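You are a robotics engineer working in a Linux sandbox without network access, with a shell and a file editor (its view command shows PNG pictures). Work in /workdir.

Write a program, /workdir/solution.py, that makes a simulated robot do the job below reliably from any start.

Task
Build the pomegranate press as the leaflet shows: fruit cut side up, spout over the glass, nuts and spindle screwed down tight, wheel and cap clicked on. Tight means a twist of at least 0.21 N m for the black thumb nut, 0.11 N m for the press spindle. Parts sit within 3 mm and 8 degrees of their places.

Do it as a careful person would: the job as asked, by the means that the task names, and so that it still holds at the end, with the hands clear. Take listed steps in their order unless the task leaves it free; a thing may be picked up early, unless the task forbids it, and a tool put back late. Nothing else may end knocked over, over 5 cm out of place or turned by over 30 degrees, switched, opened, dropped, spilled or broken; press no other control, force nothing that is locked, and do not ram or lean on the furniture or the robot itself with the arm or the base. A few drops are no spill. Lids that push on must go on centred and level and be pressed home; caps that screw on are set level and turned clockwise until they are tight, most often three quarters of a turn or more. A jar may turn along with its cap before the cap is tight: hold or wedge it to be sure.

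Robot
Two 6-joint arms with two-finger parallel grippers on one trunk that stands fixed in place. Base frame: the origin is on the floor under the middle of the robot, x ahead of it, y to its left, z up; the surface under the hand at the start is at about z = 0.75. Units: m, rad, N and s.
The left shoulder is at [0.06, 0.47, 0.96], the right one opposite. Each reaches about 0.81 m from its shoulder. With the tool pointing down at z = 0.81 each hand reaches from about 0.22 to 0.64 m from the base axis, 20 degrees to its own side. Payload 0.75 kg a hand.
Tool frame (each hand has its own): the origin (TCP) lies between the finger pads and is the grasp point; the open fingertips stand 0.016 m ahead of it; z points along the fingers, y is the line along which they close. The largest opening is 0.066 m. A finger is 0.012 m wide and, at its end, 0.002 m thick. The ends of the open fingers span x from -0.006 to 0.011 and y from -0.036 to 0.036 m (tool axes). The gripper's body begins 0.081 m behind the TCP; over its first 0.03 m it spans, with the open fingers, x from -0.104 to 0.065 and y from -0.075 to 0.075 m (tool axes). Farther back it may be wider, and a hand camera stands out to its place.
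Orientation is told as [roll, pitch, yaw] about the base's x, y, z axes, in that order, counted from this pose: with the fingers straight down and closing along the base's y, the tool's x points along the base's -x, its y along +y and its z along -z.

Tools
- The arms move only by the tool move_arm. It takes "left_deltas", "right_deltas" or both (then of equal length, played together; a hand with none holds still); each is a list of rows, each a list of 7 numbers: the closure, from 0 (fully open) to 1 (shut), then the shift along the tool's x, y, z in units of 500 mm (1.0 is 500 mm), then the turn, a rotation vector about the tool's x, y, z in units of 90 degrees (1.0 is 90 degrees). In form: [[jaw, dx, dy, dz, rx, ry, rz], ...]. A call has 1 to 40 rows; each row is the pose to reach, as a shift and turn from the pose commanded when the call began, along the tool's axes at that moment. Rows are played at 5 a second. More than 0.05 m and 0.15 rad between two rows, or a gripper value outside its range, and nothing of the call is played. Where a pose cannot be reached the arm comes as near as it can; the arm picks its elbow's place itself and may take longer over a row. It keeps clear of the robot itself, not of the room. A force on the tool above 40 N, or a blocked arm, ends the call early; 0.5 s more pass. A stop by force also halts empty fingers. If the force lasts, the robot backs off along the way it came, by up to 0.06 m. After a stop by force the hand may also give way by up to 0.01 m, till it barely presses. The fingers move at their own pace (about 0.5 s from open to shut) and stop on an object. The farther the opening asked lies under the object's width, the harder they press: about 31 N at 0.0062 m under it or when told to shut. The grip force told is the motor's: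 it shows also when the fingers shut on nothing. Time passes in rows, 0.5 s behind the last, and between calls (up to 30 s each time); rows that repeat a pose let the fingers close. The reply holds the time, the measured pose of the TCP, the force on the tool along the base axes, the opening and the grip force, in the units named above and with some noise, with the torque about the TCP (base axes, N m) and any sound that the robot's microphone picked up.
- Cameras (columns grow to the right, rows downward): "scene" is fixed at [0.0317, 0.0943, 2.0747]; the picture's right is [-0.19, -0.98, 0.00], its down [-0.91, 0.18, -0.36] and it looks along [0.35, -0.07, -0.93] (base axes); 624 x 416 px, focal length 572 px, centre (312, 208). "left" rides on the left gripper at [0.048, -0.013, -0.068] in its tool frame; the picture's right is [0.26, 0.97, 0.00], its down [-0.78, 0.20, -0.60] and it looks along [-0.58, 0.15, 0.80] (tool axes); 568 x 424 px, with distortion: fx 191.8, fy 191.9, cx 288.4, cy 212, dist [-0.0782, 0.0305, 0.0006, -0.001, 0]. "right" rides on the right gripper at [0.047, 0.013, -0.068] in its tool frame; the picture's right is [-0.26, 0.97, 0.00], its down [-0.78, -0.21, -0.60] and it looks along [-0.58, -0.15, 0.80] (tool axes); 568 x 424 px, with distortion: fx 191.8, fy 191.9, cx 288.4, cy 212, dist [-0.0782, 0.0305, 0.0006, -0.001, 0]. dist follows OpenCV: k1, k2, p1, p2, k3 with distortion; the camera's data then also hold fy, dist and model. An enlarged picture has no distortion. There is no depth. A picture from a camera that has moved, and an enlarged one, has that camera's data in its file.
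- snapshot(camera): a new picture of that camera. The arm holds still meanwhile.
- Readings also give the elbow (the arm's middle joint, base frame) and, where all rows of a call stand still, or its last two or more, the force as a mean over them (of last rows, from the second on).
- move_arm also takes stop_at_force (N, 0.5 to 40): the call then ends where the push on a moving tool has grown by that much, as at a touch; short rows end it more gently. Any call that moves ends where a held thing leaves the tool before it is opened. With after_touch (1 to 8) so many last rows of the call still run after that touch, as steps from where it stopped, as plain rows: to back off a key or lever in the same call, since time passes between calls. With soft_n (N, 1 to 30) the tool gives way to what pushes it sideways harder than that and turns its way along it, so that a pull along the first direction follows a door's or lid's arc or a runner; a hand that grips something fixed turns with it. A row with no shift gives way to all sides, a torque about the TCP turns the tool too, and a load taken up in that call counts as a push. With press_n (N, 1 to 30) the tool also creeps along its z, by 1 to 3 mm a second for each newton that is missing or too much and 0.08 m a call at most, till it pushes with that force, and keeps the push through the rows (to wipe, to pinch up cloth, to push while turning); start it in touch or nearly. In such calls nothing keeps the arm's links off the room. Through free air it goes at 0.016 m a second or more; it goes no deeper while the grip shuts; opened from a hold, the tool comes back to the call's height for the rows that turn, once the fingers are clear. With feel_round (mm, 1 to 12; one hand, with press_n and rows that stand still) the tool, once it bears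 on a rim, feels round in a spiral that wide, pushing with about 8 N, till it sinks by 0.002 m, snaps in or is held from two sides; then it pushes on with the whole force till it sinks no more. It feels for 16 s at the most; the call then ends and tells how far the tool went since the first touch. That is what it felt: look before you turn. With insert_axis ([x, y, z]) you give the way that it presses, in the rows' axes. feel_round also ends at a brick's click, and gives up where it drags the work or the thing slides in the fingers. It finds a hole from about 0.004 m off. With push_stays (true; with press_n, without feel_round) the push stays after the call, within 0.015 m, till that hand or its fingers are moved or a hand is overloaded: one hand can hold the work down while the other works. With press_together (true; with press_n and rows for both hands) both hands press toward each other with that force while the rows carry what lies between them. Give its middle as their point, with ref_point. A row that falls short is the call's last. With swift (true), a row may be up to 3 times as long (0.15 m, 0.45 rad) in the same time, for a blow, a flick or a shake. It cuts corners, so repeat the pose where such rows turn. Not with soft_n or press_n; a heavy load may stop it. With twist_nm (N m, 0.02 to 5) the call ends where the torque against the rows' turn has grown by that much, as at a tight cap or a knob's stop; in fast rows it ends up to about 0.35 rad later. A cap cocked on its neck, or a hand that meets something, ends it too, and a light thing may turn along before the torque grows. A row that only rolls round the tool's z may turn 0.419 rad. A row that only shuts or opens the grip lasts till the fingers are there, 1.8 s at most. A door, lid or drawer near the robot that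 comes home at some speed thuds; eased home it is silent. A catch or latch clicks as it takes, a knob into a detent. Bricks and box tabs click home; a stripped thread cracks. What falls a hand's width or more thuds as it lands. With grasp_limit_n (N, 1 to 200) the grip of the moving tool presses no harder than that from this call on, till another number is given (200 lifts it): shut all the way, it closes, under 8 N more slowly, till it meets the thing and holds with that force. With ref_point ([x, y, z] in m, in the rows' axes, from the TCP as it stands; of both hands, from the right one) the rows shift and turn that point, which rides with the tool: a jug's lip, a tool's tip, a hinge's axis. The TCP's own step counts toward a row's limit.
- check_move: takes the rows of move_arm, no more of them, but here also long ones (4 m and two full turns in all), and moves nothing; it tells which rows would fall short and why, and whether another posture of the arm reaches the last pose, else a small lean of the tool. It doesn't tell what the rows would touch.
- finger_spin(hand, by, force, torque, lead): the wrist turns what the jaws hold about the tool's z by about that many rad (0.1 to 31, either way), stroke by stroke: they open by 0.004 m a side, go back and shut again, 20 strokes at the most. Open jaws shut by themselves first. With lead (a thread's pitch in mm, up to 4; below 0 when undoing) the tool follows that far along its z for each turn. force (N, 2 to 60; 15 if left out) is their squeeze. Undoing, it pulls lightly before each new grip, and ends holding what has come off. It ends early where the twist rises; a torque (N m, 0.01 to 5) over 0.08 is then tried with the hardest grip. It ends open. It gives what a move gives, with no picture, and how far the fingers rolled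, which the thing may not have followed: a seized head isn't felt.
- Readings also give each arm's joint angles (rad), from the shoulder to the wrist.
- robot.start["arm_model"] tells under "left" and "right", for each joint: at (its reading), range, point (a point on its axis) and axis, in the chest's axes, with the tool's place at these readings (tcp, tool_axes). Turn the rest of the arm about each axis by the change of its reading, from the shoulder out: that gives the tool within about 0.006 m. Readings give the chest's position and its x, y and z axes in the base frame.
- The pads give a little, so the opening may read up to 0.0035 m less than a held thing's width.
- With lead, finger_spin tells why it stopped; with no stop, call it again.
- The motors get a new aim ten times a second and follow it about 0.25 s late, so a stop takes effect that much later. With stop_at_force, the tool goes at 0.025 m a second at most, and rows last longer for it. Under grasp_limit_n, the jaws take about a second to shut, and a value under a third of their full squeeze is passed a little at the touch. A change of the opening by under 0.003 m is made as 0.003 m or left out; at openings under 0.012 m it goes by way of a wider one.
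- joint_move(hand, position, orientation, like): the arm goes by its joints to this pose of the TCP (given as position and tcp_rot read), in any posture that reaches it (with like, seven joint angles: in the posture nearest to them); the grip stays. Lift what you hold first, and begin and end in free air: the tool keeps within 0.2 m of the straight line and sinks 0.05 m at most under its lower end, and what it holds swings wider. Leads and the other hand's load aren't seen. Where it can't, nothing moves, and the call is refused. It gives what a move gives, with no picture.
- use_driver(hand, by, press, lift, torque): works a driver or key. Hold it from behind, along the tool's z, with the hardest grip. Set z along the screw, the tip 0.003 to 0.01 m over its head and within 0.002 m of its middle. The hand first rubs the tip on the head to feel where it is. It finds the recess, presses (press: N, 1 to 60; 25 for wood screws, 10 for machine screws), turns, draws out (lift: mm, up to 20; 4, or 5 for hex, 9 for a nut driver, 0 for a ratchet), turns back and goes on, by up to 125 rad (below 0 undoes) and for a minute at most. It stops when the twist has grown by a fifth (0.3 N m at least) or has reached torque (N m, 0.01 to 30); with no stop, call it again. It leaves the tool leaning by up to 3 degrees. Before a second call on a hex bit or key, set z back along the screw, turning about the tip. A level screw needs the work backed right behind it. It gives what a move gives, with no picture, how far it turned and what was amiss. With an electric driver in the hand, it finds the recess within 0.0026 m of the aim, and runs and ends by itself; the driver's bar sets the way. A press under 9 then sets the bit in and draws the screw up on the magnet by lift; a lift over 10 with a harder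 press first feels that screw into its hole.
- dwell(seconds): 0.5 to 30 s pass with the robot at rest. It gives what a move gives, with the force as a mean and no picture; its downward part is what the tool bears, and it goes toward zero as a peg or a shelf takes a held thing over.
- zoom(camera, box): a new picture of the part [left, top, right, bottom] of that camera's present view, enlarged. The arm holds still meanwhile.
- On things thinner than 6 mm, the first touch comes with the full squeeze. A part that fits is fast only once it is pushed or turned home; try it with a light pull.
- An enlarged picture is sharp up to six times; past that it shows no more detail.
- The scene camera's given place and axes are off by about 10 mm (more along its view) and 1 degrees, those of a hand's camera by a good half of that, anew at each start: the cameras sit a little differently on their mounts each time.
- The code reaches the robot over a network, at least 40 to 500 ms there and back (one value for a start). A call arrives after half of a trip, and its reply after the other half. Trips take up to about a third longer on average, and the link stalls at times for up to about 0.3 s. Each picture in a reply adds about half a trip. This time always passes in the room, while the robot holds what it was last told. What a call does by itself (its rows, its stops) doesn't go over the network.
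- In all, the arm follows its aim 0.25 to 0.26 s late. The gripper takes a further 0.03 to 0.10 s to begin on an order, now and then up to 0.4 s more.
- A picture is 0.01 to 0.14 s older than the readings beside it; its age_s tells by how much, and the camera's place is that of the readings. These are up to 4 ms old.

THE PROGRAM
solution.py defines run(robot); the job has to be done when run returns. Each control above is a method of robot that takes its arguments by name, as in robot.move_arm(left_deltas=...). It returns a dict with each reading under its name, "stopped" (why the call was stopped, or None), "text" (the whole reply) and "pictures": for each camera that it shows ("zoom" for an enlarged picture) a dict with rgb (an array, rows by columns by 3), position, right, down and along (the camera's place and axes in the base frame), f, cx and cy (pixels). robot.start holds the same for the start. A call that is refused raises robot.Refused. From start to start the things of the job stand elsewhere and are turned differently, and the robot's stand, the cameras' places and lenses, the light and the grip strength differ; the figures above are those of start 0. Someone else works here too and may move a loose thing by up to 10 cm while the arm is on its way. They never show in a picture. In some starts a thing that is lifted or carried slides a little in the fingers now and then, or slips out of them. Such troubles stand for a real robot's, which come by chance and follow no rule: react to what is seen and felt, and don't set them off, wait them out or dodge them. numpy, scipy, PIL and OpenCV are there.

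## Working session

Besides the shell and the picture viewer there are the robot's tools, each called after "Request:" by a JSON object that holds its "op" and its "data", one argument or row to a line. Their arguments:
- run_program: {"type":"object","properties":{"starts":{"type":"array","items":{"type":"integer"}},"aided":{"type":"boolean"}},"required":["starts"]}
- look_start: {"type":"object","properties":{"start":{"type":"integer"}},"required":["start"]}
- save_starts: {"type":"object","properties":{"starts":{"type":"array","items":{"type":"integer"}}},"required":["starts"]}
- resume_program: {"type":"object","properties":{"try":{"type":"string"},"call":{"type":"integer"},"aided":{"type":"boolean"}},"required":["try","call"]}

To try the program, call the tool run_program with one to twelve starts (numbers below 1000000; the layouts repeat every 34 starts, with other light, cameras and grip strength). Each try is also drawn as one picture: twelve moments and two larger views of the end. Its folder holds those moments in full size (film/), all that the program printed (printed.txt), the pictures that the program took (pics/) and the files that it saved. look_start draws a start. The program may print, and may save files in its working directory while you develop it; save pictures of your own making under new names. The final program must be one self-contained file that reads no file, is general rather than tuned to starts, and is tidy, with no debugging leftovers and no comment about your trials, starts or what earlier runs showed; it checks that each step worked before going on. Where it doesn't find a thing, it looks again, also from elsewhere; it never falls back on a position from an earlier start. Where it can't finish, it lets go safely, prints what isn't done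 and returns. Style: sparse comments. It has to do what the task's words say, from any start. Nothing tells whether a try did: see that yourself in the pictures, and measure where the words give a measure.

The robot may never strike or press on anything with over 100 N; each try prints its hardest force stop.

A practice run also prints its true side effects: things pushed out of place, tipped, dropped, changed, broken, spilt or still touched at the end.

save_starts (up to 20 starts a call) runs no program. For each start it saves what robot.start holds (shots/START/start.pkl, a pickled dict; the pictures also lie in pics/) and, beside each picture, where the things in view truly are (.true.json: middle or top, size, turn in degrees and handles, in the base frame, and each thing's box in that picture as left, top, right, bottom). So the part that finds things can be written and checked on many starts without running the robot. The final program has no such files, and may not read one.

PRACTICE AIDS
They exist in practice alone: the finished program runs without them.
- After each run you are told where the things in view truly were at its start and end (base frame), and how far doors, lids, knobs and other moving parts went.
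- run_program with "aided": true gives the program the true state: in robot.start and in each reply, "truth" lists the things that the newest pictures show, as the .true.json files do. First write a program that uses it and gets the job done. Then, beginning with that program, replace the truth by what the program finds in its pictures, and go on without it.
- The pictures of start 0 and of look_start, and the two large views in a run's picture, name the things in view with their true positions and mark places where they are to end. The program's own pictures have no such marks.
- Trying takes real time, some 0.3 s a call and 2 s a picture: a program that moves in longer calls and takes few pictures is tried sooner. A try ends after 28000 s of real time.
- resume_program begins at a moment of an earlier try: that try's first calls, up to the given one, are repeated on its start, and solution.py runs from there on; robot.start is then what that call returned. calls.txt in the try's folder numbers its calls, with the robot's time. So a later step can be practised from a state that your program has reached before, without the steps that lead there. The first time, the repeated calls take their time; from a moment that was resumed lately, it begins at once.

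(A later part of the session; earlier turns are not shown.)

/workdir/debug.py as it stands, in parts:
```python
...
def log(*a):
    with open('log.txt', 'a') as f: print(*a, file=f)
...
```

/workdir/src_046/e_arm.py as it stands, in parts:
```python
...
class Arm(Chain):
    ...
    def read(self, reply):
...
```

```bash
cd /workdir && cat src/j2_fit.py src/j3_screw.py
```

```text
# ---------------------------------------------------------------- fitting parts into their seats

FLOAT = 2.2 * MM


class Fitter(Mover):
    """Lowers parts into their seats on the press and checks how they sit."""

    def vantage(self, arm, T, near):
        """Joint readings over a pose of the tool that show the most of the press next to some obstacles; and those points."""
        shape, _ = self.assembly(self.base)
        eye = apply(inv(self.base.T), apply(T, arm.mount[:3, 3]) + 0.03 * UP)
        points = shape.edges(eye, 2 * MM)[0]
        gaps = np.maximum(distances(apply(self.base.T, points), near, False), 0)
        keep = np.flatnonzero(gaps < gaps.min() + 0.06)
        keep = keep[~shape.hides(points[keep], eye)]
        points, weights = apply(self.base.T, points[keep]), np.exp((gaps[keep].min() - gaps[keep]) / 0.018)
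        over = self.above(arm, T, 0)
        obstacles, options, steps = self.obstacles(), [(-1, over)], np.linspace(-0.044, 0.044, 5)
        for shift in itertools.product(steps, steps, (0.015, 0.04)):
            q = arm.readings(shifted(T, shift), over)
            if q is not None and all(clearance(arm, p, obstacles, arm.opening, arm.load()) > gap for p, gap in ((q, 0.01), ((q + over) / 2, 0.004))):
                local, lens = apply(inv(arm.tool(q)), points), arm.mount[:3, 3]
                hidden = fingers(arm.opening, 2).hides(local, lens) | Posed(arm.held.kind.shape, arm.held.pose).hides(local, lens)
                options.append((weights[arm.covers(local) & ~hidden].sum() / weights.sum() - 4 * norm(shift), q))
        worth, q = max(options, key=lambda option: option[0])
        log(f"  vantage {worth:.2f} {(arm.tool(q) - T)[:3, 3] * 1e3}")  #DBG
        return q, points[weights > 0.3]

    def fit_in(self, arm, seat, turn):
        """Lowers the held thing into its seat; where it stays on a rim, it measures anew and tries a little aside."""
        thing = arm.held

        def tool(height):
            return shifted(self.base.T @ seat.start() @ frame(R=rz(turn)), UP * height + aside) @ inv(thing.pose)

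        for attempt, radius in enumerate((0, 0, 0, 0.9, 0.9, 0.9)):
            aside = radius * MM * heading(2.1 * attempt)
            q, focus = self.vantage(arm, tool(seat.rise + HOVER), thing.obstacles(tool(seat.rise) @ thing.pose))
            self.travel(arm, q, gap=0.006 if attempt else 0.01)
            views = [self.sight_held(arm), arm.look(focus, 1.3)]
            self.sight_press(arm, views=views)
            for other in seat.tender if attempt else ():
                self.watch(arm, other, views[1])
                if not other.seat.is_filled():
                    raise Trouble(f"the {other.name} has been pushed aside")
            arm.line(arm.tool(self.above(arm, tool(seat.rise + HOVER), 0.011)), 0.012)
            arm.line(tool(seat.rise + HOVER), 0.012)
            self.sight_held(arm)
            arm.settle(tool(seat.rise + 1.5 * MM), thing.pose[:3, 3], rise=HOVER)
            probe(self, arm, "over")  #DBG
            if self.lower(arm, seat, tool):
                return
            probe(self, arm, "stuck")  #DBG
            self.lift(arm, tool(seat.rise + HOVER + 4 * MM))
        raise Trouble(f"the {thing.name} does not go into its place")

    def watch(self, arm, thing, view):
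        """Notices when a thing that lies free on the press has been pushed aside."""
        fit = self.sight(arm, thing, [3, 3, 0.4], [0.5, 0.5, 0.01], view)
        if fit.score > 0.35 and fit.count > 40:
            thing.pose = level(inv(self.base.T) @ fit.T, thing.pose[2, 3])
        log(f"watched {thing.name} at {thing.pose[:3, 3] * 1e3} {truly(self, thing)}")  #DBG

    def lower(self, arm, seat, tool):
        """Takes the held thing from just over its seat down into it; tells whether it has got there."""
        rim = min(seat.rise, 7 * MM)
        entry, least = seat.rise - rim, max(0.62 * rim, 2.3 * MM)
        if rim and self.sink(arm, tool(entry), 0 if entry else 2 * MM, 0.003) > least:
            if seat.tender:
                self.sink(arm, tool(entry), 2 * MM, 0.003)
            else:
                self.press(arm, 3, feel_round=3)
            if arm.T[2, 3] - tool(entry)[2, 3] > least:
                return False
        for height in np.arange(0.011, entry - 4 * MM, 8 * MM)[::-1] if seat.tender else ():
            self.sink(arm, tool(height + 1.5 * MM), 0, 0.003)
            arm.settle(tool(height), arm.held.pose[:3, 3], tries=3)
        end, within = (FLOAT, 2.8 * MM) if seat.loose else (0, np.clip(seat.rise / 3, 3 * MM, 7.5 * MM))
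        if entry and not self.slide_down(arm, tool(end), within):
            return False
        if seat.loose:
            self.float_to(arm, tool(0), arm.held.pose[:3, 3])
        return True

    def float_to(self, arm, goal, point):
        """Shifts the held thing just clear of what it is to rest on, so as not to drag that along."""
        if arm.T[2, 3] < goal[2, 3] + FLOAT / 2:
            arm.settle(raised(arm.T, goal[2, 3] + FLOAT - arm.T[2, 3]), point, within=2 * MM, slack=FLOAT / 2, tries=3)
        arm.settle(raised(goal, FLOAT), point, slack=FLOAT / 2, tries=7)

    def slide_down(self, arm, goal, within):
        """Goes on down as long as it gets anywhere, since a stop by force may be only the joints' friction."""
        height, depth = arm.T[2, 3] - goal[2, 3], 1.5 * MM
        while height > 2 * MM:
            before, height = height, self.sink(arm, goal, depth, 0.006, stop_at_force=22)
            if height < within or before - height < 2 * MM or depth > 4 * MM:
                return height < within
            depth += 0 if arm.reply["stopped"] else 4 * MM
        return True

    def press(self, arm, force, **options):
        rows, down = [[arm.jaw, 0, 0, 0, 0, 0, 0]] * 12, [float(v) for v in -UP @ arm.T[:3, :3]]
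        arm.took(self.robot.move_arm(**{arm.side + "_deltas": rows}, press_n=force, insert_axis=down, **options))
        log(f"  press {force} at {(inv(self.base.T) @ arm.T)[:3, 3] * 1e3} {arm.force} {said(arm.reply)[:170]}")  #DBG

    def push_home(self, thing):
        """Presses on a thing's top with the shut fingertips, harder each time, till it snaps in."""
        stances, options = self.stances(thing, thing.T, 0.012, True), []
        for arm, tilt, azimuth in itertools.product(self.arms, TILTS[:7], azimuths(thing, 1)):
            tip = np.array([3.4 + 5 * np.sign(tilt), 0, 15.5]) * MM
            pose = hand_pose((0, 0, thing.kind.top), azimuth, tilt, tip)
            options.append((stances.price(arm, pose) + 2 * abs(tilt), arm, pose, tip))
        price, arm, pose, tip = min(options, key=lambda option: option[0])
        if price == math.inf:
            raise Trouble(f"no hand can press on the {thing.name}")
        self.travel(arm, self.lookout(arm, thing.T @ pose, 0.03, thing))
        self.find_close(arm, thing)
        arm.set_jaw(0, 200)
        goal, arm.clicked = level(thing.T, thing.T[2, 3]) @ pose, False
        arm.line(arm.tool(self.above(arm, goal, 0.014)), 0.012)
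        arm.line(raised(goal, HOVER), 0.012)
        arm.settle(raised(goal, 1.0 * MM), tip, rise=HOVER)
        for force in (10, 16, 22, 28):
            if not arm.clicked and norm(arm.stray(goal, tip)[:2]) < 3.5 * MM:
                self.press(arm, force)
        self.lift(arm, raised(goal, 0.012))
        arm.set_jaw(FULL_OPENING)
        return arm

    def inspect(self, arm, thing, wanted):
        """Measures a thing that has been let go on the press; tells how much higher than wanted it sits."""
        self.come_to(arm, self.lookout(arm, arm.T, 0.025, thing))
        thing.pose = level(frame(wanted[:3, 3], thing.pose[:3, :3]), wanted[2, 3])
        view, turn = self.aim(arm, thing, 8 * MM), 3 if thing.kind.symmetry else 0.01
        self.sight_press(arm, views=[view], skip=thing)
        fit = self.sight(arm, thing, [2, 2, 2], [1.5, 1.5, turn], view)
        if fit.score < 0.2:
            raise Trouble(f"the {thing.name} is not seen in its place")
        thing.T = fit.T
        excess = thing.pose[2, 3] - wanted[2, 3] if tilt_of(thing.pose) < 5 * DEG else math.inf
        log(f"seen {thing.name} {mmdeg(offset(wanted, thing.pose))[:3]} tilt {tilt_of(thing.pose) / DEG:.1f}")  #DBG
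        if abs(excess) < thing.seat.slack:
            thing.pose = level(thing.pose, wanted[2, 3])
            thing.T = self.sight(arm, thing, [1.5, 1.5, 0.3], [0.2, 0.2, turn], view).T
            thing.pose = level(thing.pose, wanted[2, 3])
        log(f"seated {thing.name} {excess * 1e3:.1f} yaw {thing.askew() / DEG:.1f} at {thing.pose[:3, 3] * 1e3} {truly(self, thing)}")  #DBG
        for other in thing.seat.ringed:
            self.watch(arm, other, view)
        return excess

    def centre(self, arm, thing, grip):
        """Shifts and turns a thing that has play in its seat till it is in the middle; tells whether it sits well.

        A ring first herds what lies within it back to the middle.
        """
        seat = thing.seat
        for _ in range(3):
            gap = seat.pose()[:2, 3] - thing.pose[:2, 3]
            strays = [other.pose[:2, 3] for other in seat.ringed if norm(other.pose[:2, 3]) > 1.7 * MM]
            centred = norm(gap) < 1.3 * MM and norm(thing.pose[:2, 3] - seat.at[:2]) < 1.8 * MM
            if (centred or not seat.loose) and abs(thing.askew()) < 3 * DEG and not strays:
                break
            goal = self.base.T @ nudged(thing.pose, np.r_[gap, 0, 0, 0, -thing.askew()])
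            detours = [self.base.T @ frame((*(-2 * MM * unit(stray)), seat.at[2]), thing.pose[:3, :3]) for stray in strays]
            self.reach_round(arm, thing, grip)
            self.close_on(arm, thing, grip)
            for T in detours + [goal]:
                self.float_to(arm, T @ inv(thing.pose), thing.pose[:3, 3] if seat.loose else (0, 0, 0.01))
            self.put(arm, self.base)
            if abs(self.inspect(arm, thing, seat.start())) > seat.slack:
                return False
        straight = abs(thing.askew()) < min(4 + seat.setbacks, 7) * DEG
        return straight and norm(thing.pose[:2, 3] - seat.at[:2]) < (2.6 if seat.loose else 3.5) * MM


# ---------------------------------------------------------------- screwing

WRIST_TRAVEL = 2.7
UPRIGHT = (0.0, 1, 0.0)


class Thread:
    """How far a screwed part goes down its thread and how far in one turn (mm), and the twist that it gets."""

    def __init__(self, travel, lead, twist):
        self.travel, self.lead, self.twist = travel * MM, lead * MM, twist


class Fastener(Fitter):
    """Screws things down."""

    def take_upright(self, thing):
        """Brings an upright hand round a thing that sits on the press, and tells which arm that is."""
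        source = self.stances(thing, thing.T, 0.015, True)
        options = [(price, a, arm) for arm in self.arms for price, a in source.options(arm, UPRIGHT)]
        if not options:
            raise Trouble(f"no hand can stand upright over the {thing.name}")
        _, azimuth, arm = min(options, key=lambda option: option[0])
        self.grasp(arm, thing, (azimuth, *UPRIGHT))
        return arm

    def wind_back(self, arm, thing, start):
        """Turns the open hand back to a reading of the wrist, and centres it on the thing again."""
        arm.set_jaw(thing.kind.width + 0.012)
        arm.roll(-start - arm.sign * arm.q[5], 0.4)
        goal = thing.T @ grip_pose(thing.kind, 0, *UPRIGHT)
        gap = arm.stray(goal, (0, 0, 0))
        if norm(gap[:2]) > 1.5 * MM or abs(gap[2]) > 2.5 * MM:
            arm.settle(goal @ frame(R=rz(yaw_of(inv(goal) @ arm.T))), within=0.8 * MM, slack=1.5 * MM, tries=3)

    def twist(self, arm, thing, angle, step, lead, force, torque):
        """Grips the thing and turns it clockwise; tells whether the torque was reached, and how far it went."""
        arm.set_jaw(0, force)
        if abs(arm.opening - thing.kind.width) > 5 * MM:
            raise Trouble(f"the fingers did not close on the {thing.name}")
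        turn = arm.roll(angle, step, lead, twist_nm=torque)
        log(f"  twist {torque} turned {turn:.2f} z {(arm.T[2, 3] - TABLE) * 1e3:.1f} {arm.reply[arm.side + '_torque'][2]} {said(arm.reply)[:70]}")  #DBG
        return "torque" in str(arm.reply["stopped"]), turn

    def screw_down(self, thing, seat):
        """Turns a thing down its thread stroke by stroke, and then tight."""
        thread, bottom = seat.thread, seat.at[2]
        arm, firm = self.take_upright(thing), 0
        for _ in range(int(2 * thread.travel / thread.lead) + 8):
            self.wind_back(arm, thing, 1.0 if firm else WRIST_TRAVEL)
            if firm:
                stopped, turn = self.twist(arm, thing, 0.6, 0.025, 0, 200, thread.twist)
            else:
                stopped, turn = self.twist(arm, thing, 2 * WRIST_TRAVEL, 0.3, thread.lead, 15, 0.1)
            thing.pose[2, 3] = max(bottom, thing.pose[2, 3] - turn / math.tau * thread.lead)
            firm = firm + 1 if stopped else 0
            if firm == 3:
                break
        self.release(arm, thing)
        excess = self.inspect(arm, thing, raised(seat.pose(), thing.pose[2, 3] - bottom if firm < 3 else 0))
        if abs(excess) > seat.slack or firm < 3:
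            raise Trouble(f"the {thing.name} is not screwed down tight")
        return True
```

```bash
cd /workdir && for d in runs/046_start*; do echo $d $(grep TRACE $d/log.txt | tail -1); done; grep -E "TRACE|seated|watched|probe|^pick" runs/046_start17/log.txt | cut -c1-150 | sed -n 8,42p
```

```text
runs/046_start17 TRACE ba 0,2 | cr -0,-1 | di 1,-0 | gl -0,-0 | ha 0,3 | pa 0,-2 y-2 | pl 1,3 | st -1,-1
runs/046_start20 TRACE
runs/046_start21 TRACE ba 2,1 | cr 1,1 | di 1,1 | gl 0,1 | ha 2,0 | pa 0,1 y0 | pl 1,2 | st 0,1
runs/046_start22 TRACE ba -0,1 | cr 0,-1 | di 1,0 | gl 0,-0 | ha 1,0 | pa 0,-1 y0 | pl -0,2 | st 0,-0
runs/046_start23 TRACE ba 0,1 | cr -1,1 | di 0,1 | gl 1,1 | ha 0,1 | pa -0,0 y1 | pl 0,1 | st 2,1
runs/046_start24 TRACE ba -1,1 | cr -1,0 | di -1,1 | gl -0,1 | ha -2,0 | pa -0,1 y0 | pl -1,1 | st -0,1
runs/046_start25 TRACE ba -0,-0 | cr 1,0 | di -1,1 | gl -2,1 | ha -0,-0 | pa 0,-0 y-1 | pl -1,1 | st -2,1
runs/046_start26 TRACE ba 1,-0 | cr 0,-0 | di 1,-0 | gl 1,-1 | ha 1,-0 | pa -0,-1 y0 | pl -1,-1 | st -0,-0
runs/046_start40 TRACE ba 1,0 | cr -1,-0 | di 1,1 | gl 0,-0 | ha 1,0 | pa 0,0 y0 | pl 1,-1 | st 1,-0
runs/046_start48 TRACE ba 2,1 | cr 0,1 | di 1,0 | gl 0,-0 | ha 2,0 | pa 1,0 y0 | pl 2,1 | st 1,1
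runs/046_start49 TRACE ba -1,-0 | cr 1,1 | di 0,-0 | gl -1,-0 | ha 1,1 | pa 1,-1 y-1 | pl 1,1 | st -1,-0
runs/046_start53 TRACE di 0,-0 | gl -1,1 | pa -1,-1 y2 | st -1,-0
TRACE gl -0,-0
pick strainer left az 90 tilt -12 1
  probe over strainer thought [  0.1 -83.7] foot 57.5 TRUE [ -0.  -83.5] foot 57 tilt 0 yaw 163.0 F [ 8.2 -9.  -3.1]
seated strainer -0.7 yaw 0.0 at [ -0.6 -83.8  45.8] TRUE [ -1.  -83.5] foot 45 tilt 0 yaw 163.0
TRACE gl -0,-0 | st -1,-0
pick pan left az 180 tilt 0 -1
  probe over pan thought [-0.6 -0.1] foot 81.4 TRUE [-0.2 -0.5] foot 82 tilt 0 yaw 0.0 F [-3.8  7.4 -1.4]
seated pan 0.1 yaw -0.2 at [-0.8  0.3 72. ] TRUE [-0.2  0.5] foot 72 tilt 0 yaw 0.0
TRACE gl -0,-0 | pa -0,0 y0 | st -1,-0
pick disc left az 315 tilt 0 1
  probe over disc thought [0.3 0. ] foot 83.9 TRUE [0.5 0.5] foot 83 tilt 0 yaw -37.0 F [-5.3  7.7  0.2]
seated disc 0.3 yaw 0.0 at [-0.1  0.3 76. ] TRUE [0.5 0.5] foot 76 tilt 0 yaw -37.0
TRACE di 0,1 | gl -0,-0 | pa -0,0 y0 | st -1,-0
pick fruit left az 225 tilt 0 1
  probe over fruit thought [-1.2 -0.1] foot 86.2 TRUE [ 0.5 -1.5] foot 87 tilt 3 yaw 39.0 F [-0.2  0.8  0.8]
seated fruit 0.2 yaw 0.0 at [ 3.  -2.3 85. ] TRUE [ 3.5 -2.4] foot 85 tilt 0 yaw 39.0
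seated fruit 0.2 yaw 0.0 at [-0.9 -0.2 85. ] TRUE [-0.5 -0.5] foot 85 tilt 0 yaw 39.0
TRACE di 0,1 | gl -0,-0 | ha -0,-1 | pa -0,0 y0 | st -1,-0
pick basket left az 210 tilt -12 -1
TRACE di 0,1 | gl -0,-0 | ha -0,-1 | pa -0,0 y0 | st -1,-0
pick basket left az 270 tilt 0 -1
  probe over basket thought [-0.9  0.2] foot 114.3 TRUE [-0.5 -0.5] foot 114 tilt 0 yaw 18.0 F [ 1.  -1.5 -3.4]
seated basket 0.3 yaw 0.0 at [ 0.1  0.  76. ] TRUE [ 0.5 -0.5] foot 76 tilt 0 yaw 18.0
watched fruit at [-0.6 -0.2 85. ] TRUE [-0.5 -0.5] foot 85 tilt 0 yaw 39.0
TRACE ba 1,-0 | di 0,1 | gl -0,-0 | ha -0,-1 | pa -0,0 y0 | st -1,-0
pick plate left az 315 tilt 0 1
  probe over plate thought [0.4 0.1] foot 127.6 TRUE [1.5 0.5] foot 127 tilt 0 yaw 88.0 F [ 6.4 -9.8 -0.7]
seated plate -0.1 yaw 0.0 at [  0.9   0.6 112. ] TRUE [1.5 0.5] foot 112 tilt 0 yaw 88.0
TRACE ba 1,-0 | di 0,1 | gl -0,-0 | ha -0,-1 | pa -0,0 y0 | pl 1,1 | st -1,-0
pick column right az 330 tilt -12 1
  probe over column thought [-71.6   1.1] foot 193.6 TRUE [-70.5   1.3] foot 194 tilt 0 yaw -158.0 F [ 0.4  0.8 -2.3]
seated column -0.2 yaw 0.0 at [-71.9   0.1  15.8] TRUE [-71.5   0.3] foot 16 tilt 0 yaw -158.0
TRACE ba 1,-0 | di 0,1 | gl -0,-0 | ha -0,-1 | pa -0,0 y0 | pl 1,1 | st -1,-0
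pick column right az 345 tilt -41 1
  probe over column thought [72.7  0.8] foot 194.8 TRUE [72.5  0.8] foot 195 tilt 0 yaw 155.0 F [1.4 1.9 2.6]
```

```bash
cd /workdir && grep -E "TRACE|=== check" runs/046_start17/log.txt | cut -c1-150 | tail -36 | paste - - | cut -c15-; grep -n "probe over fruit" -A22 runs/046_start17/log.txt | grep -v "\[k" | cut -c1-130 | head -24
```

```text
 415 cpu 85 next plate	TRACE ba 1,-0 | di 0,1 | gl -0,-0 | ha -0,-1 | pa -0,0 y0 | st -1,-0
 455 cpu 93 next column	TRACE ba 1,-0 | di 0,1 | gl -0,-0 | ha -0,-1 | pa -0,0 y0 | pl 1,1 | st -1,-0
 496 cpu 97 next column	TRACE ba 1,-0 | di 0,1 | gl -0,-0 | ha -0,-1 | pa -0,0 y0 | pl 1,1 | st -1,-0
 539 cpu 101 next crossbar	TRACE ba 1,-0 | di 0,1 | gl -0,-0 | ha -0,-1 | pa -0,0 y0 | pl 1,1 | st -1,-0
 582 cpu 106 next washer	TRACE ba 1,-0 | cr -1,0 | di 0,1 | gl -0,-0 | ha -0,-1 | pa -0,0 y0 | pl 1,1 | st -1,-0
 621 cpu 111 next washer	TRACE ba 1,-0 | cr -0,-1 | di 0,1 | gl -0,-0 | ha -0,-1 | pa -0,0 y0 | pl 1,1 | st -1,-0
 662 cpu 119 next nut	TRACE ba 1,-0 | cr -0,-1 | di 0,1 | gl -0,-0 | ha -0,-1 | pa -0,0 y0 | pl 1,1 | st -1,-0
 701 cpu 127 next nut	TRACE ba 1,-0 | cr -0,-1 | di 0,1 | gl -0,-0 | ha -0,-1 | pa -0,0 y0 | pl 1,1 | st -1,-0
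 768 cpu 130 next nut	TRACE ba 0,2 | cr -0,-1 | di 1,-0 | gl -0,-0 | ha -1,2 | pa 0,-2 y-2 | pl 1,3 | st -1,-0
 803 cpu 136 next nut	TRACE ba 0,2 | cr -0,-1 | di 1,-0 | gl -0,-0 | ha -1,2 | pa 0,-2 y-2 | pl 1,3 | st -1,-0
 878 cpu 139 next spindle	TRACE ba 0,2 | cr -0,-1 | di 1,-0 | gl -0,-0 | ha -1,2 | pa 0,-2 y-2 | pl 1,3 | st -1,-1
 900 cpu 147 next spindle	TRACE ba 0,2 | cr -0,-1 | di 1,-0 | gl -0,-0 | ha -1,2 | pa 0,-2 y-2 | pl 1,3 | st -1,-1
 948 cpu 154 next spindle	TRACE ba 0,2 | cr -0,-1 | di 1,-0 | gl -0,-0 | ha -1,2 | pa 0,-2 y-2 | pl 1,3 | st -1,-1
 1019 cpu 156 next wheel	TRACE ba 1,2 | cr -0,-1 | di 1,-0 | gl -0,-0 | ha 0,3 | pa 0,-2 y-2 | pl 1,3 | st -1,-1
 1063 cpu 163 next wheel	TRACE ba 1,2 | cr -0,-1 | di 1,-0 | gl -0,-0 | ha 0,3 | pa 0,-2 y-2 | pl 1,3 | st -1,-1
 1088 cpu 165 next cap	TRACE ba 1,2 | cr -0,-1 | di 1,-0 | gl -0,-0 | ha 0,3 | pa 0,-2 y-2 | pl 1,3 | st -1,-1
 1124 cpu 171 next cap	TRACE ba 1,2 | cr -0,-1 | di 1,-0 | gl -0,-0 | ha 0,3 | pa 0,-2 y-2 | pl 1,3 | st -1,-1
 1150 cpu 173 next None	TRACE ba 0,2 | cr -0,-1 | di 1,-0 | gl -0,-0 | ha 0,3 | pa 0,-2 y-2 | pl 1,3 | st -1,-1
465:  probe over fruit thought [-1.2 -0.1] foot 86.2 TRUE [ 0.5 -1.5] foot 87 tilt 3 yaw 39.0 F [-0.2  0.8  0.8]
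466-    left [338.7  45.9 870.1] w 53.8 F [ 6.2 -8.6 -2.7] 
467-    left [340.2  43.7 874.7] w 53.8 F [-5.1  7.5 -0.8] 
468-    left [340.5  43.3 874.2] w 53.8 F [-1.7  2.1  0.6] 
469-settle 3 [-0.   0.3 -0.6  0.1 -0.  -0. ]
470-    left [340.9  43.  874.2] w 60.8 F [-0.4  1.2  1.9] 
471-    left [341.   42.4 887.6] w 60.8 F [ 0.1 -0.9 -3.5] 
472-    left [340.9  41.7 888.3] w 65.6 F [ 0.6 -0.8 -3.5] 
473-    left [341.   42.3 913.3] w 65.6 F [ 0.1  0.1 -4.2] 
475-  sight press score 0.52 n 2043 surprise 0.4 [-0.   0.4  0.7 -0.1 -0.1  0.1]
477-  sight fruit score 0.98 n 131 surprise 3.8 [2.4 3.  0.2 0.  0.2 0. ]
478-seen fruit [ 3.1 -2.4  0.2] tilt 0.2
480-  sight fruit score 0.98 n 131 surprise 0.5 [ 0.  -0.   0.2 -0.   0.  -0. ]
481-seated fruit 0.2 yaw 0.0 at [ 3.  -2.3 85. ] TRUE [ 3.5 -2.4] foot 85 tilt 0 yaw 39.0
482-    left [341.9  40.6 917.1] w 61.8 F [ 2.7 -3.2 -2.5] 
483-    left [342.7  46.5 879.8] w 61.8 F [ 0.5 -1.8  2.4] 
484-    left [342.4  46.4 879.2] w 61.8 F [ 3.7 -4.5  1.6] 
485-    left [341.8  46.2 876.9] w 61.8 F [ 2.9 -4.6  2.1] 
486-    left [342.   46.1 874.7] w 61.8 F [-5.   7.   0.1] 
487-settle 2 [ 0.7 -0.9  5.1 -0.4 -0.3 -0.1]
```

```bash
cd /workdir && awk '/=== checkpoint 701/{p=1} /=== checkpoint 803/{p=0} p' runs/046_start17/log.txt | grep -v "\[k" | cut -c1-150 | sed -n 1,88p
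```

```text
=== checkpoint 701 cpu 127 next nut
TRACE ba 1,-0 | cr -0,-1 | di 0,1 | gl -0,-0 | ha -0,-1 | pa -0,0 y0 | pl 1,1 | st -1,-0
    right [ 216.7 -412.6 1047.7] w 65.9 F [2.8 2.1 2. ] 
    right [ 149.6 -619.5 1074.5] w 65.9 F [-1.   3.3 -2.7] 
  base 0.58 [ 0.1  0.9  0.5  0.   0.1 -0.1]
  rack 0.60 [-3.6 -1.7 -0.4 -0.   0.   0.2]
    right [ 452.5 -246.1 1038.5] w 65.9 F [-7.6 -4.5 -4.2] 
    right [339.5 -32.2 982.8] w 65.9 F [-5.1 -8.2 -2. ] 
  sight nut score 0.59 n 288 surprise 0.4 [-0.  -0.1  0.4 -0.4 -0.7 -0. ]
    right [340.6 -30.8 982.9] w 41.0 F [ -7.4 -10.6  -3.3] 
    right [338.1 -31.8 962.1] w 41.0 F [ 7.1 12.1  1.9] 
    right [339.6 -29.5 962.3] w 41.0 F [-2.4 -3.4 -0.1] 
settle 1 [-0.6 -0.8 -0.1 -0.2  0.1 -0.1]
    right [337.7 -31.7 949.1] w 41.0 F [3.  5.1 2.6] 
    right [337.9 -31.4 953.2] w 41.0 F [0.2 0.8 0.8] 
    right [338.2 -30.9 953.6] w 41.0 F [-2.8 -4.5 -0.4] 
    right [338.6 -30.5 953.3] w 41.0 F [-3.1 -4.2 -0.1] 
settle 3 [ 0.4  0.3 -0.   0.1  0.   0. ]
    right [338.8 -30.3 953.3] w 44.2 F [0.8 3.4 2.1] 
    right [340.  -29.8 954.6] w 44.2 F [-3.7 -7.2 -1.7] 
    right [339.6 -29.4 954.7] w 30.4 F [0.1 1.7 6.7] 
    right [338.7 -29.3 953.5] w 30.4 F [-0.9 -1.1  0.9] 
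  twist 0.1 turned 5.39 z 203.5 0.05 
    right [339.8 -28.1 953.2] w 44.2 F [2.6 4.  1.8] 
    right [340.5 -29.5 951.9] w 44.2 F [-2.9 -2.9 -0.3] 
    right [339.1 -31.5 951.4] w 44.2 F [6.  9.8 0. ] 
    right [338.3 -32.4 950.7] w 44.2 F [-2.7 -6.2 -1.9] 
    right [338.1 -32.5 950.7] w 44.2 F [-3.6 -6.  -2.7] 
settle 2 [ 0.9  2.3  1.6  0.4 -0.1  0.4]
    right [336.6 -31.1 954.5] w 31.0 F [-2.  -2.8 -0.1] 
    right [338.7 -30.8 953.8] w 30.4 F [-2.  -4.5  0.2] 
  twist 0.1 turned 5.39 z 203.8 0.07 
    right [338.9 -31.  953.8] w 44.2 F [0.  0.6 2.1] 
    right [339.  -30.6 952.8] w 44.2 F [-1.4 -2.9  0. ] 
    right [338.  -30.3 952.8] w 31.0 F [3.1 5.8 2.6] 
    right [338.7 -30.3 951.8] w 31.0 F [3.5 5.1 5.8] 
  twist 0.1 turned 5.39 z 201.8 0.03 
    right [339.  -29.6 950.8] w 44.2 F [3.4 5.9 1.2] 
    right [338.2 -30.3 951.1] w 44.2 F [-0.8 -1.2 -0.2] 
    right [338.1 -30.2 951.1] w 31.4 F [-2.1 -4.4  0.2] 
    right [338.7 -30.6 950.2] w 31.4 F [-3.6 -4.5 -0.1] 
  twist 0.1 turned 5.38 z 200.2 0.07 
    right [338.4 -31.4 950.2] w 44.2 F [-3.8 -7.  -1.6] 
    right [338.4 -31.  950.2] w 44.2 F [-1.2 -2.5  0.8] 
    right [338.1 -30.2 950.4] w 30.7 F [-0.8 -1.3  0.6] 
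    right [338.6 -30.2 948.8] w 30.4 F [1.5 2.2 7.4] 
  twist 0.1 turned 5.39 z 198.8 0.07 
    right [338.1 -29.9 948.8] w 44.5 F [1.  1.9 1.2] 
    right [337.9 -30.5 946.3] w 44.5 F [1.4 4.7 0.8] 
    right [336.9 -30.7 946.5] w 31.0 F [2.5 2.8 1. ] 
    right [338.5 -32.5 945.8] w 30.4 F [1.4 0.2 4.3] 
  twist 0.1 turned 5.38 z 195.8 0.07 
    right [339.1 -31.5 945.7] w 44.5 F [2.7 5.7 1.8] 
    right [339.5 -31.6 945.2] w 44.5 F [-2.8 -4.2 -1.3] 
    right [337.9 -30.5 945.3] w 31.0 F [-5.4 -5.   0.4] 
    right [338.5 -30.  945. ] w 30.4 F [ 2.2  3.2 -0.4] 
  twist 0.1 turned 5.39 z 195.0 0.04 
    right [338.5 -30.8 944.9] w 44.5 F [-3.  -5.5 -1.3] 
    right [338.5 -30.6 944.5] w 44.5 F [2.2 4.1 0.9] 
    right [337.5 -30.6 944.2] w 31.0 F [2.5 3.6 3.8] 
    right [336.2 -29.9 944.1] w 30.4 F [3.1 6.4 6.1] stopped in row 3 (right hand): the torque grew by the amount asked; the commanded pose is now the
  twist 0.1 turned 0.61 z 194.1 -0.16 stopped in row 3 (right hand): the torque grew by the amount asked; th
    right [335.6 -30.2 944.7] w 44.5 F [-0.6  0.7  0.7] 
    right [336.1 -30.1 944.7] w 44.5 F [ 0.2  0.6 -0.6] 
    right [338.6 -29.6 944.3] w 44.5 F [-1.4 -0.6  0.5] 
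settle 1 [ 0.4 -0.6  1.4  0.2 -0.1  0.1]
    right [338.5 -29.7 944.2] w 30.1 F [2.8 5.7 9.3] 
    right [338.5 -29.7 944. ] w 30.1 F [3.8 4.9 4.3] stopped in row 11 (right hand): the torque grew by the amount asked; the commanded pose is now th
  twist 0.3 turned 0.20 z 194.0 -0.02 stopped in row 11 (right hand): the torque grew by the amount asked; t
    right [338.7 -29.3 943.8] w 44.2 F [4.8 5.9 1.7] 
    right [338.2 -29.5 943.8] w 44.2 F [-1.9 -2.3 -0.4] 
    right [338.2 -29.5 943.8] w 30.7 F [2.8 3.9 1.6] 
    right [338.1 -29.  943.8] w 30.1 F [2.8 4.5 3.4] stopped in row 9 (right hand): the torque grew by the amount asked; the commanded pose is now the
  twist 0.3 turned 0.15 z 193.8 -0.01 stopped in row 9 (right hand): the torque grew by the amount asked; th
    right [338.3 -28.7 943.7] w 41.0 F [4.4 5.9 2.8] 
    right [338.  -29.6 960.3] w 41.0 F [ 0.5 -0.5 -3.1] 
    right [338.6 -28.9 961.9] w 65.9 F [6.  9.6 1.3] 
    right [337.3 -29.8 983.5] w 65.9 F [ -6.8 -10.3  -3.2] 
  sight press score 0.41 n 2204 surprise 4.4 [ 0.   0.5  1.   0.7  0.3 -0.1]
  sight nut score 0.64 n 315 surprise 1.5 [-0.9  2.1  0.3 -0.3 -0.3 -0. ]
seen nut [2.1 1.  0.3] tilt 0.4
  sight nut score 0.65 n 314 surprise 0.9 [-0.1  0.1  0.2 -0.1 -0.1 -0. ]
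seated nut 0.3 yaw 0.0 at [-70.    1.  173.8] TRUE [-71.5   0.3] foot 174 tilt 0 yaw 151.0
=== checkpoint 768 cpu 130 next nut
TRACE ba 0,2 | cr -0,-1 | di 1,-0 | gl -0,-0 | ha -1,2 | pa 0,-2 y-2 | pl 1,3 | st -1,-0
    right [ 231.7 -358.4 1039.4] w 65.9 F [4.4 2.8 1.7] 
    right [ 147.9 -616.2 1079.9] w 65.9 F [-1.8  3.  -3.1] 
  base 0.49 [ 0.5  0.2  0.2  0.   0.1 -0.3]
```

```bash
cd /workdir && cat > tr.py <<'E'
import re,glob,sys,numpy as np
for pre in sys.argv[1:]:
  for d in sorted(glob.glob(f'runs/{pre}_*')):
    L=open(d+'/log.txt').read().split('\n'); prev=None; nx=None; out=[]; last=None
    for i,l in enumerate(L):
        if l.startswith('TRACE'):
            cur={m[0]:np.array([float(m[1]),float(m[2])]) for m in re.findall(r'(\w\w) (-?\d+),(-?\d+)',l)}
            w=L[i-1].split()
            if prev:
                ch=[f"{k}{(cur[k]-prev[k]).astype(int)}" for k in cur if k in prev and k!='cr' and np.abs(cur[k]-prev[k]).max()>=2]
                if ch: out.append(f"{nx}@{w[2]}:"+''.join(ch))
            prev,nx=cur,w[6]
    if prev: print(d[5:],'max %.1f'%max(np.hypot(*v) for v in prev.values()),' '.join(out))
E
python tr.py 043 044 046
```

```text
044_start13 max 1.0 nut@1097:di[ 1 -2]pl[ 0 -2] nut@1143:pl[0 2]
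044_start17 max 1.4 
044_start19 max 2.0 
044_start2 max 2.0 
044_start35 max 1.4 plate@569:ba[-2 -1]
044_start38 max 1.4 spindle@1001:pl[2 0]
044_start40 max 1.0 
044_start41 max 3.2 
044_start42 max 1.4 
044_start49 max 1.4 basket@606:ba[-3  0]di[-1 -2]pa[-2  0]
044_start50 max 2.2 
044_start52 max 2.0 
046_start17 max 3.2 nut@768:ba[-1  2]ha[-1  3]pa[ 0 -2]pl[0 2]
046_start21 max 2.2 basket@620:ha[ 1 -2]
046_start22 max 2.0 nut@856:gl[2 0]
046_start23 max 2.2 spindle@894:ba[1 2]di[0 2]pl[0 2] cap@1021:ha[0 2]
046_start24 max 2.0 
046_start25 max 2.2 nut@963:st[-2  1]
046_start26 max 1.4 basket@403:di[1 2]
046_start40 max 1.4 
046_start48 max 2.2 strainer@306:gl[2 0] washer@847:ba[ 2 -1]pl[ 2 -1]st[2 0]
046_start49 max 1.4 
046_start53 max 1.4 fruit@620:di[-1 -2] fruit@649:di[1 2] basket@880:di[ 2 -1]ha[ 2 -1] basket@974:ba[-6  1]di[-4  0]ha[-7  1]pa[-2 -1] basket@1035:ha[-7 11] fruit@1175:di[2 0]
```

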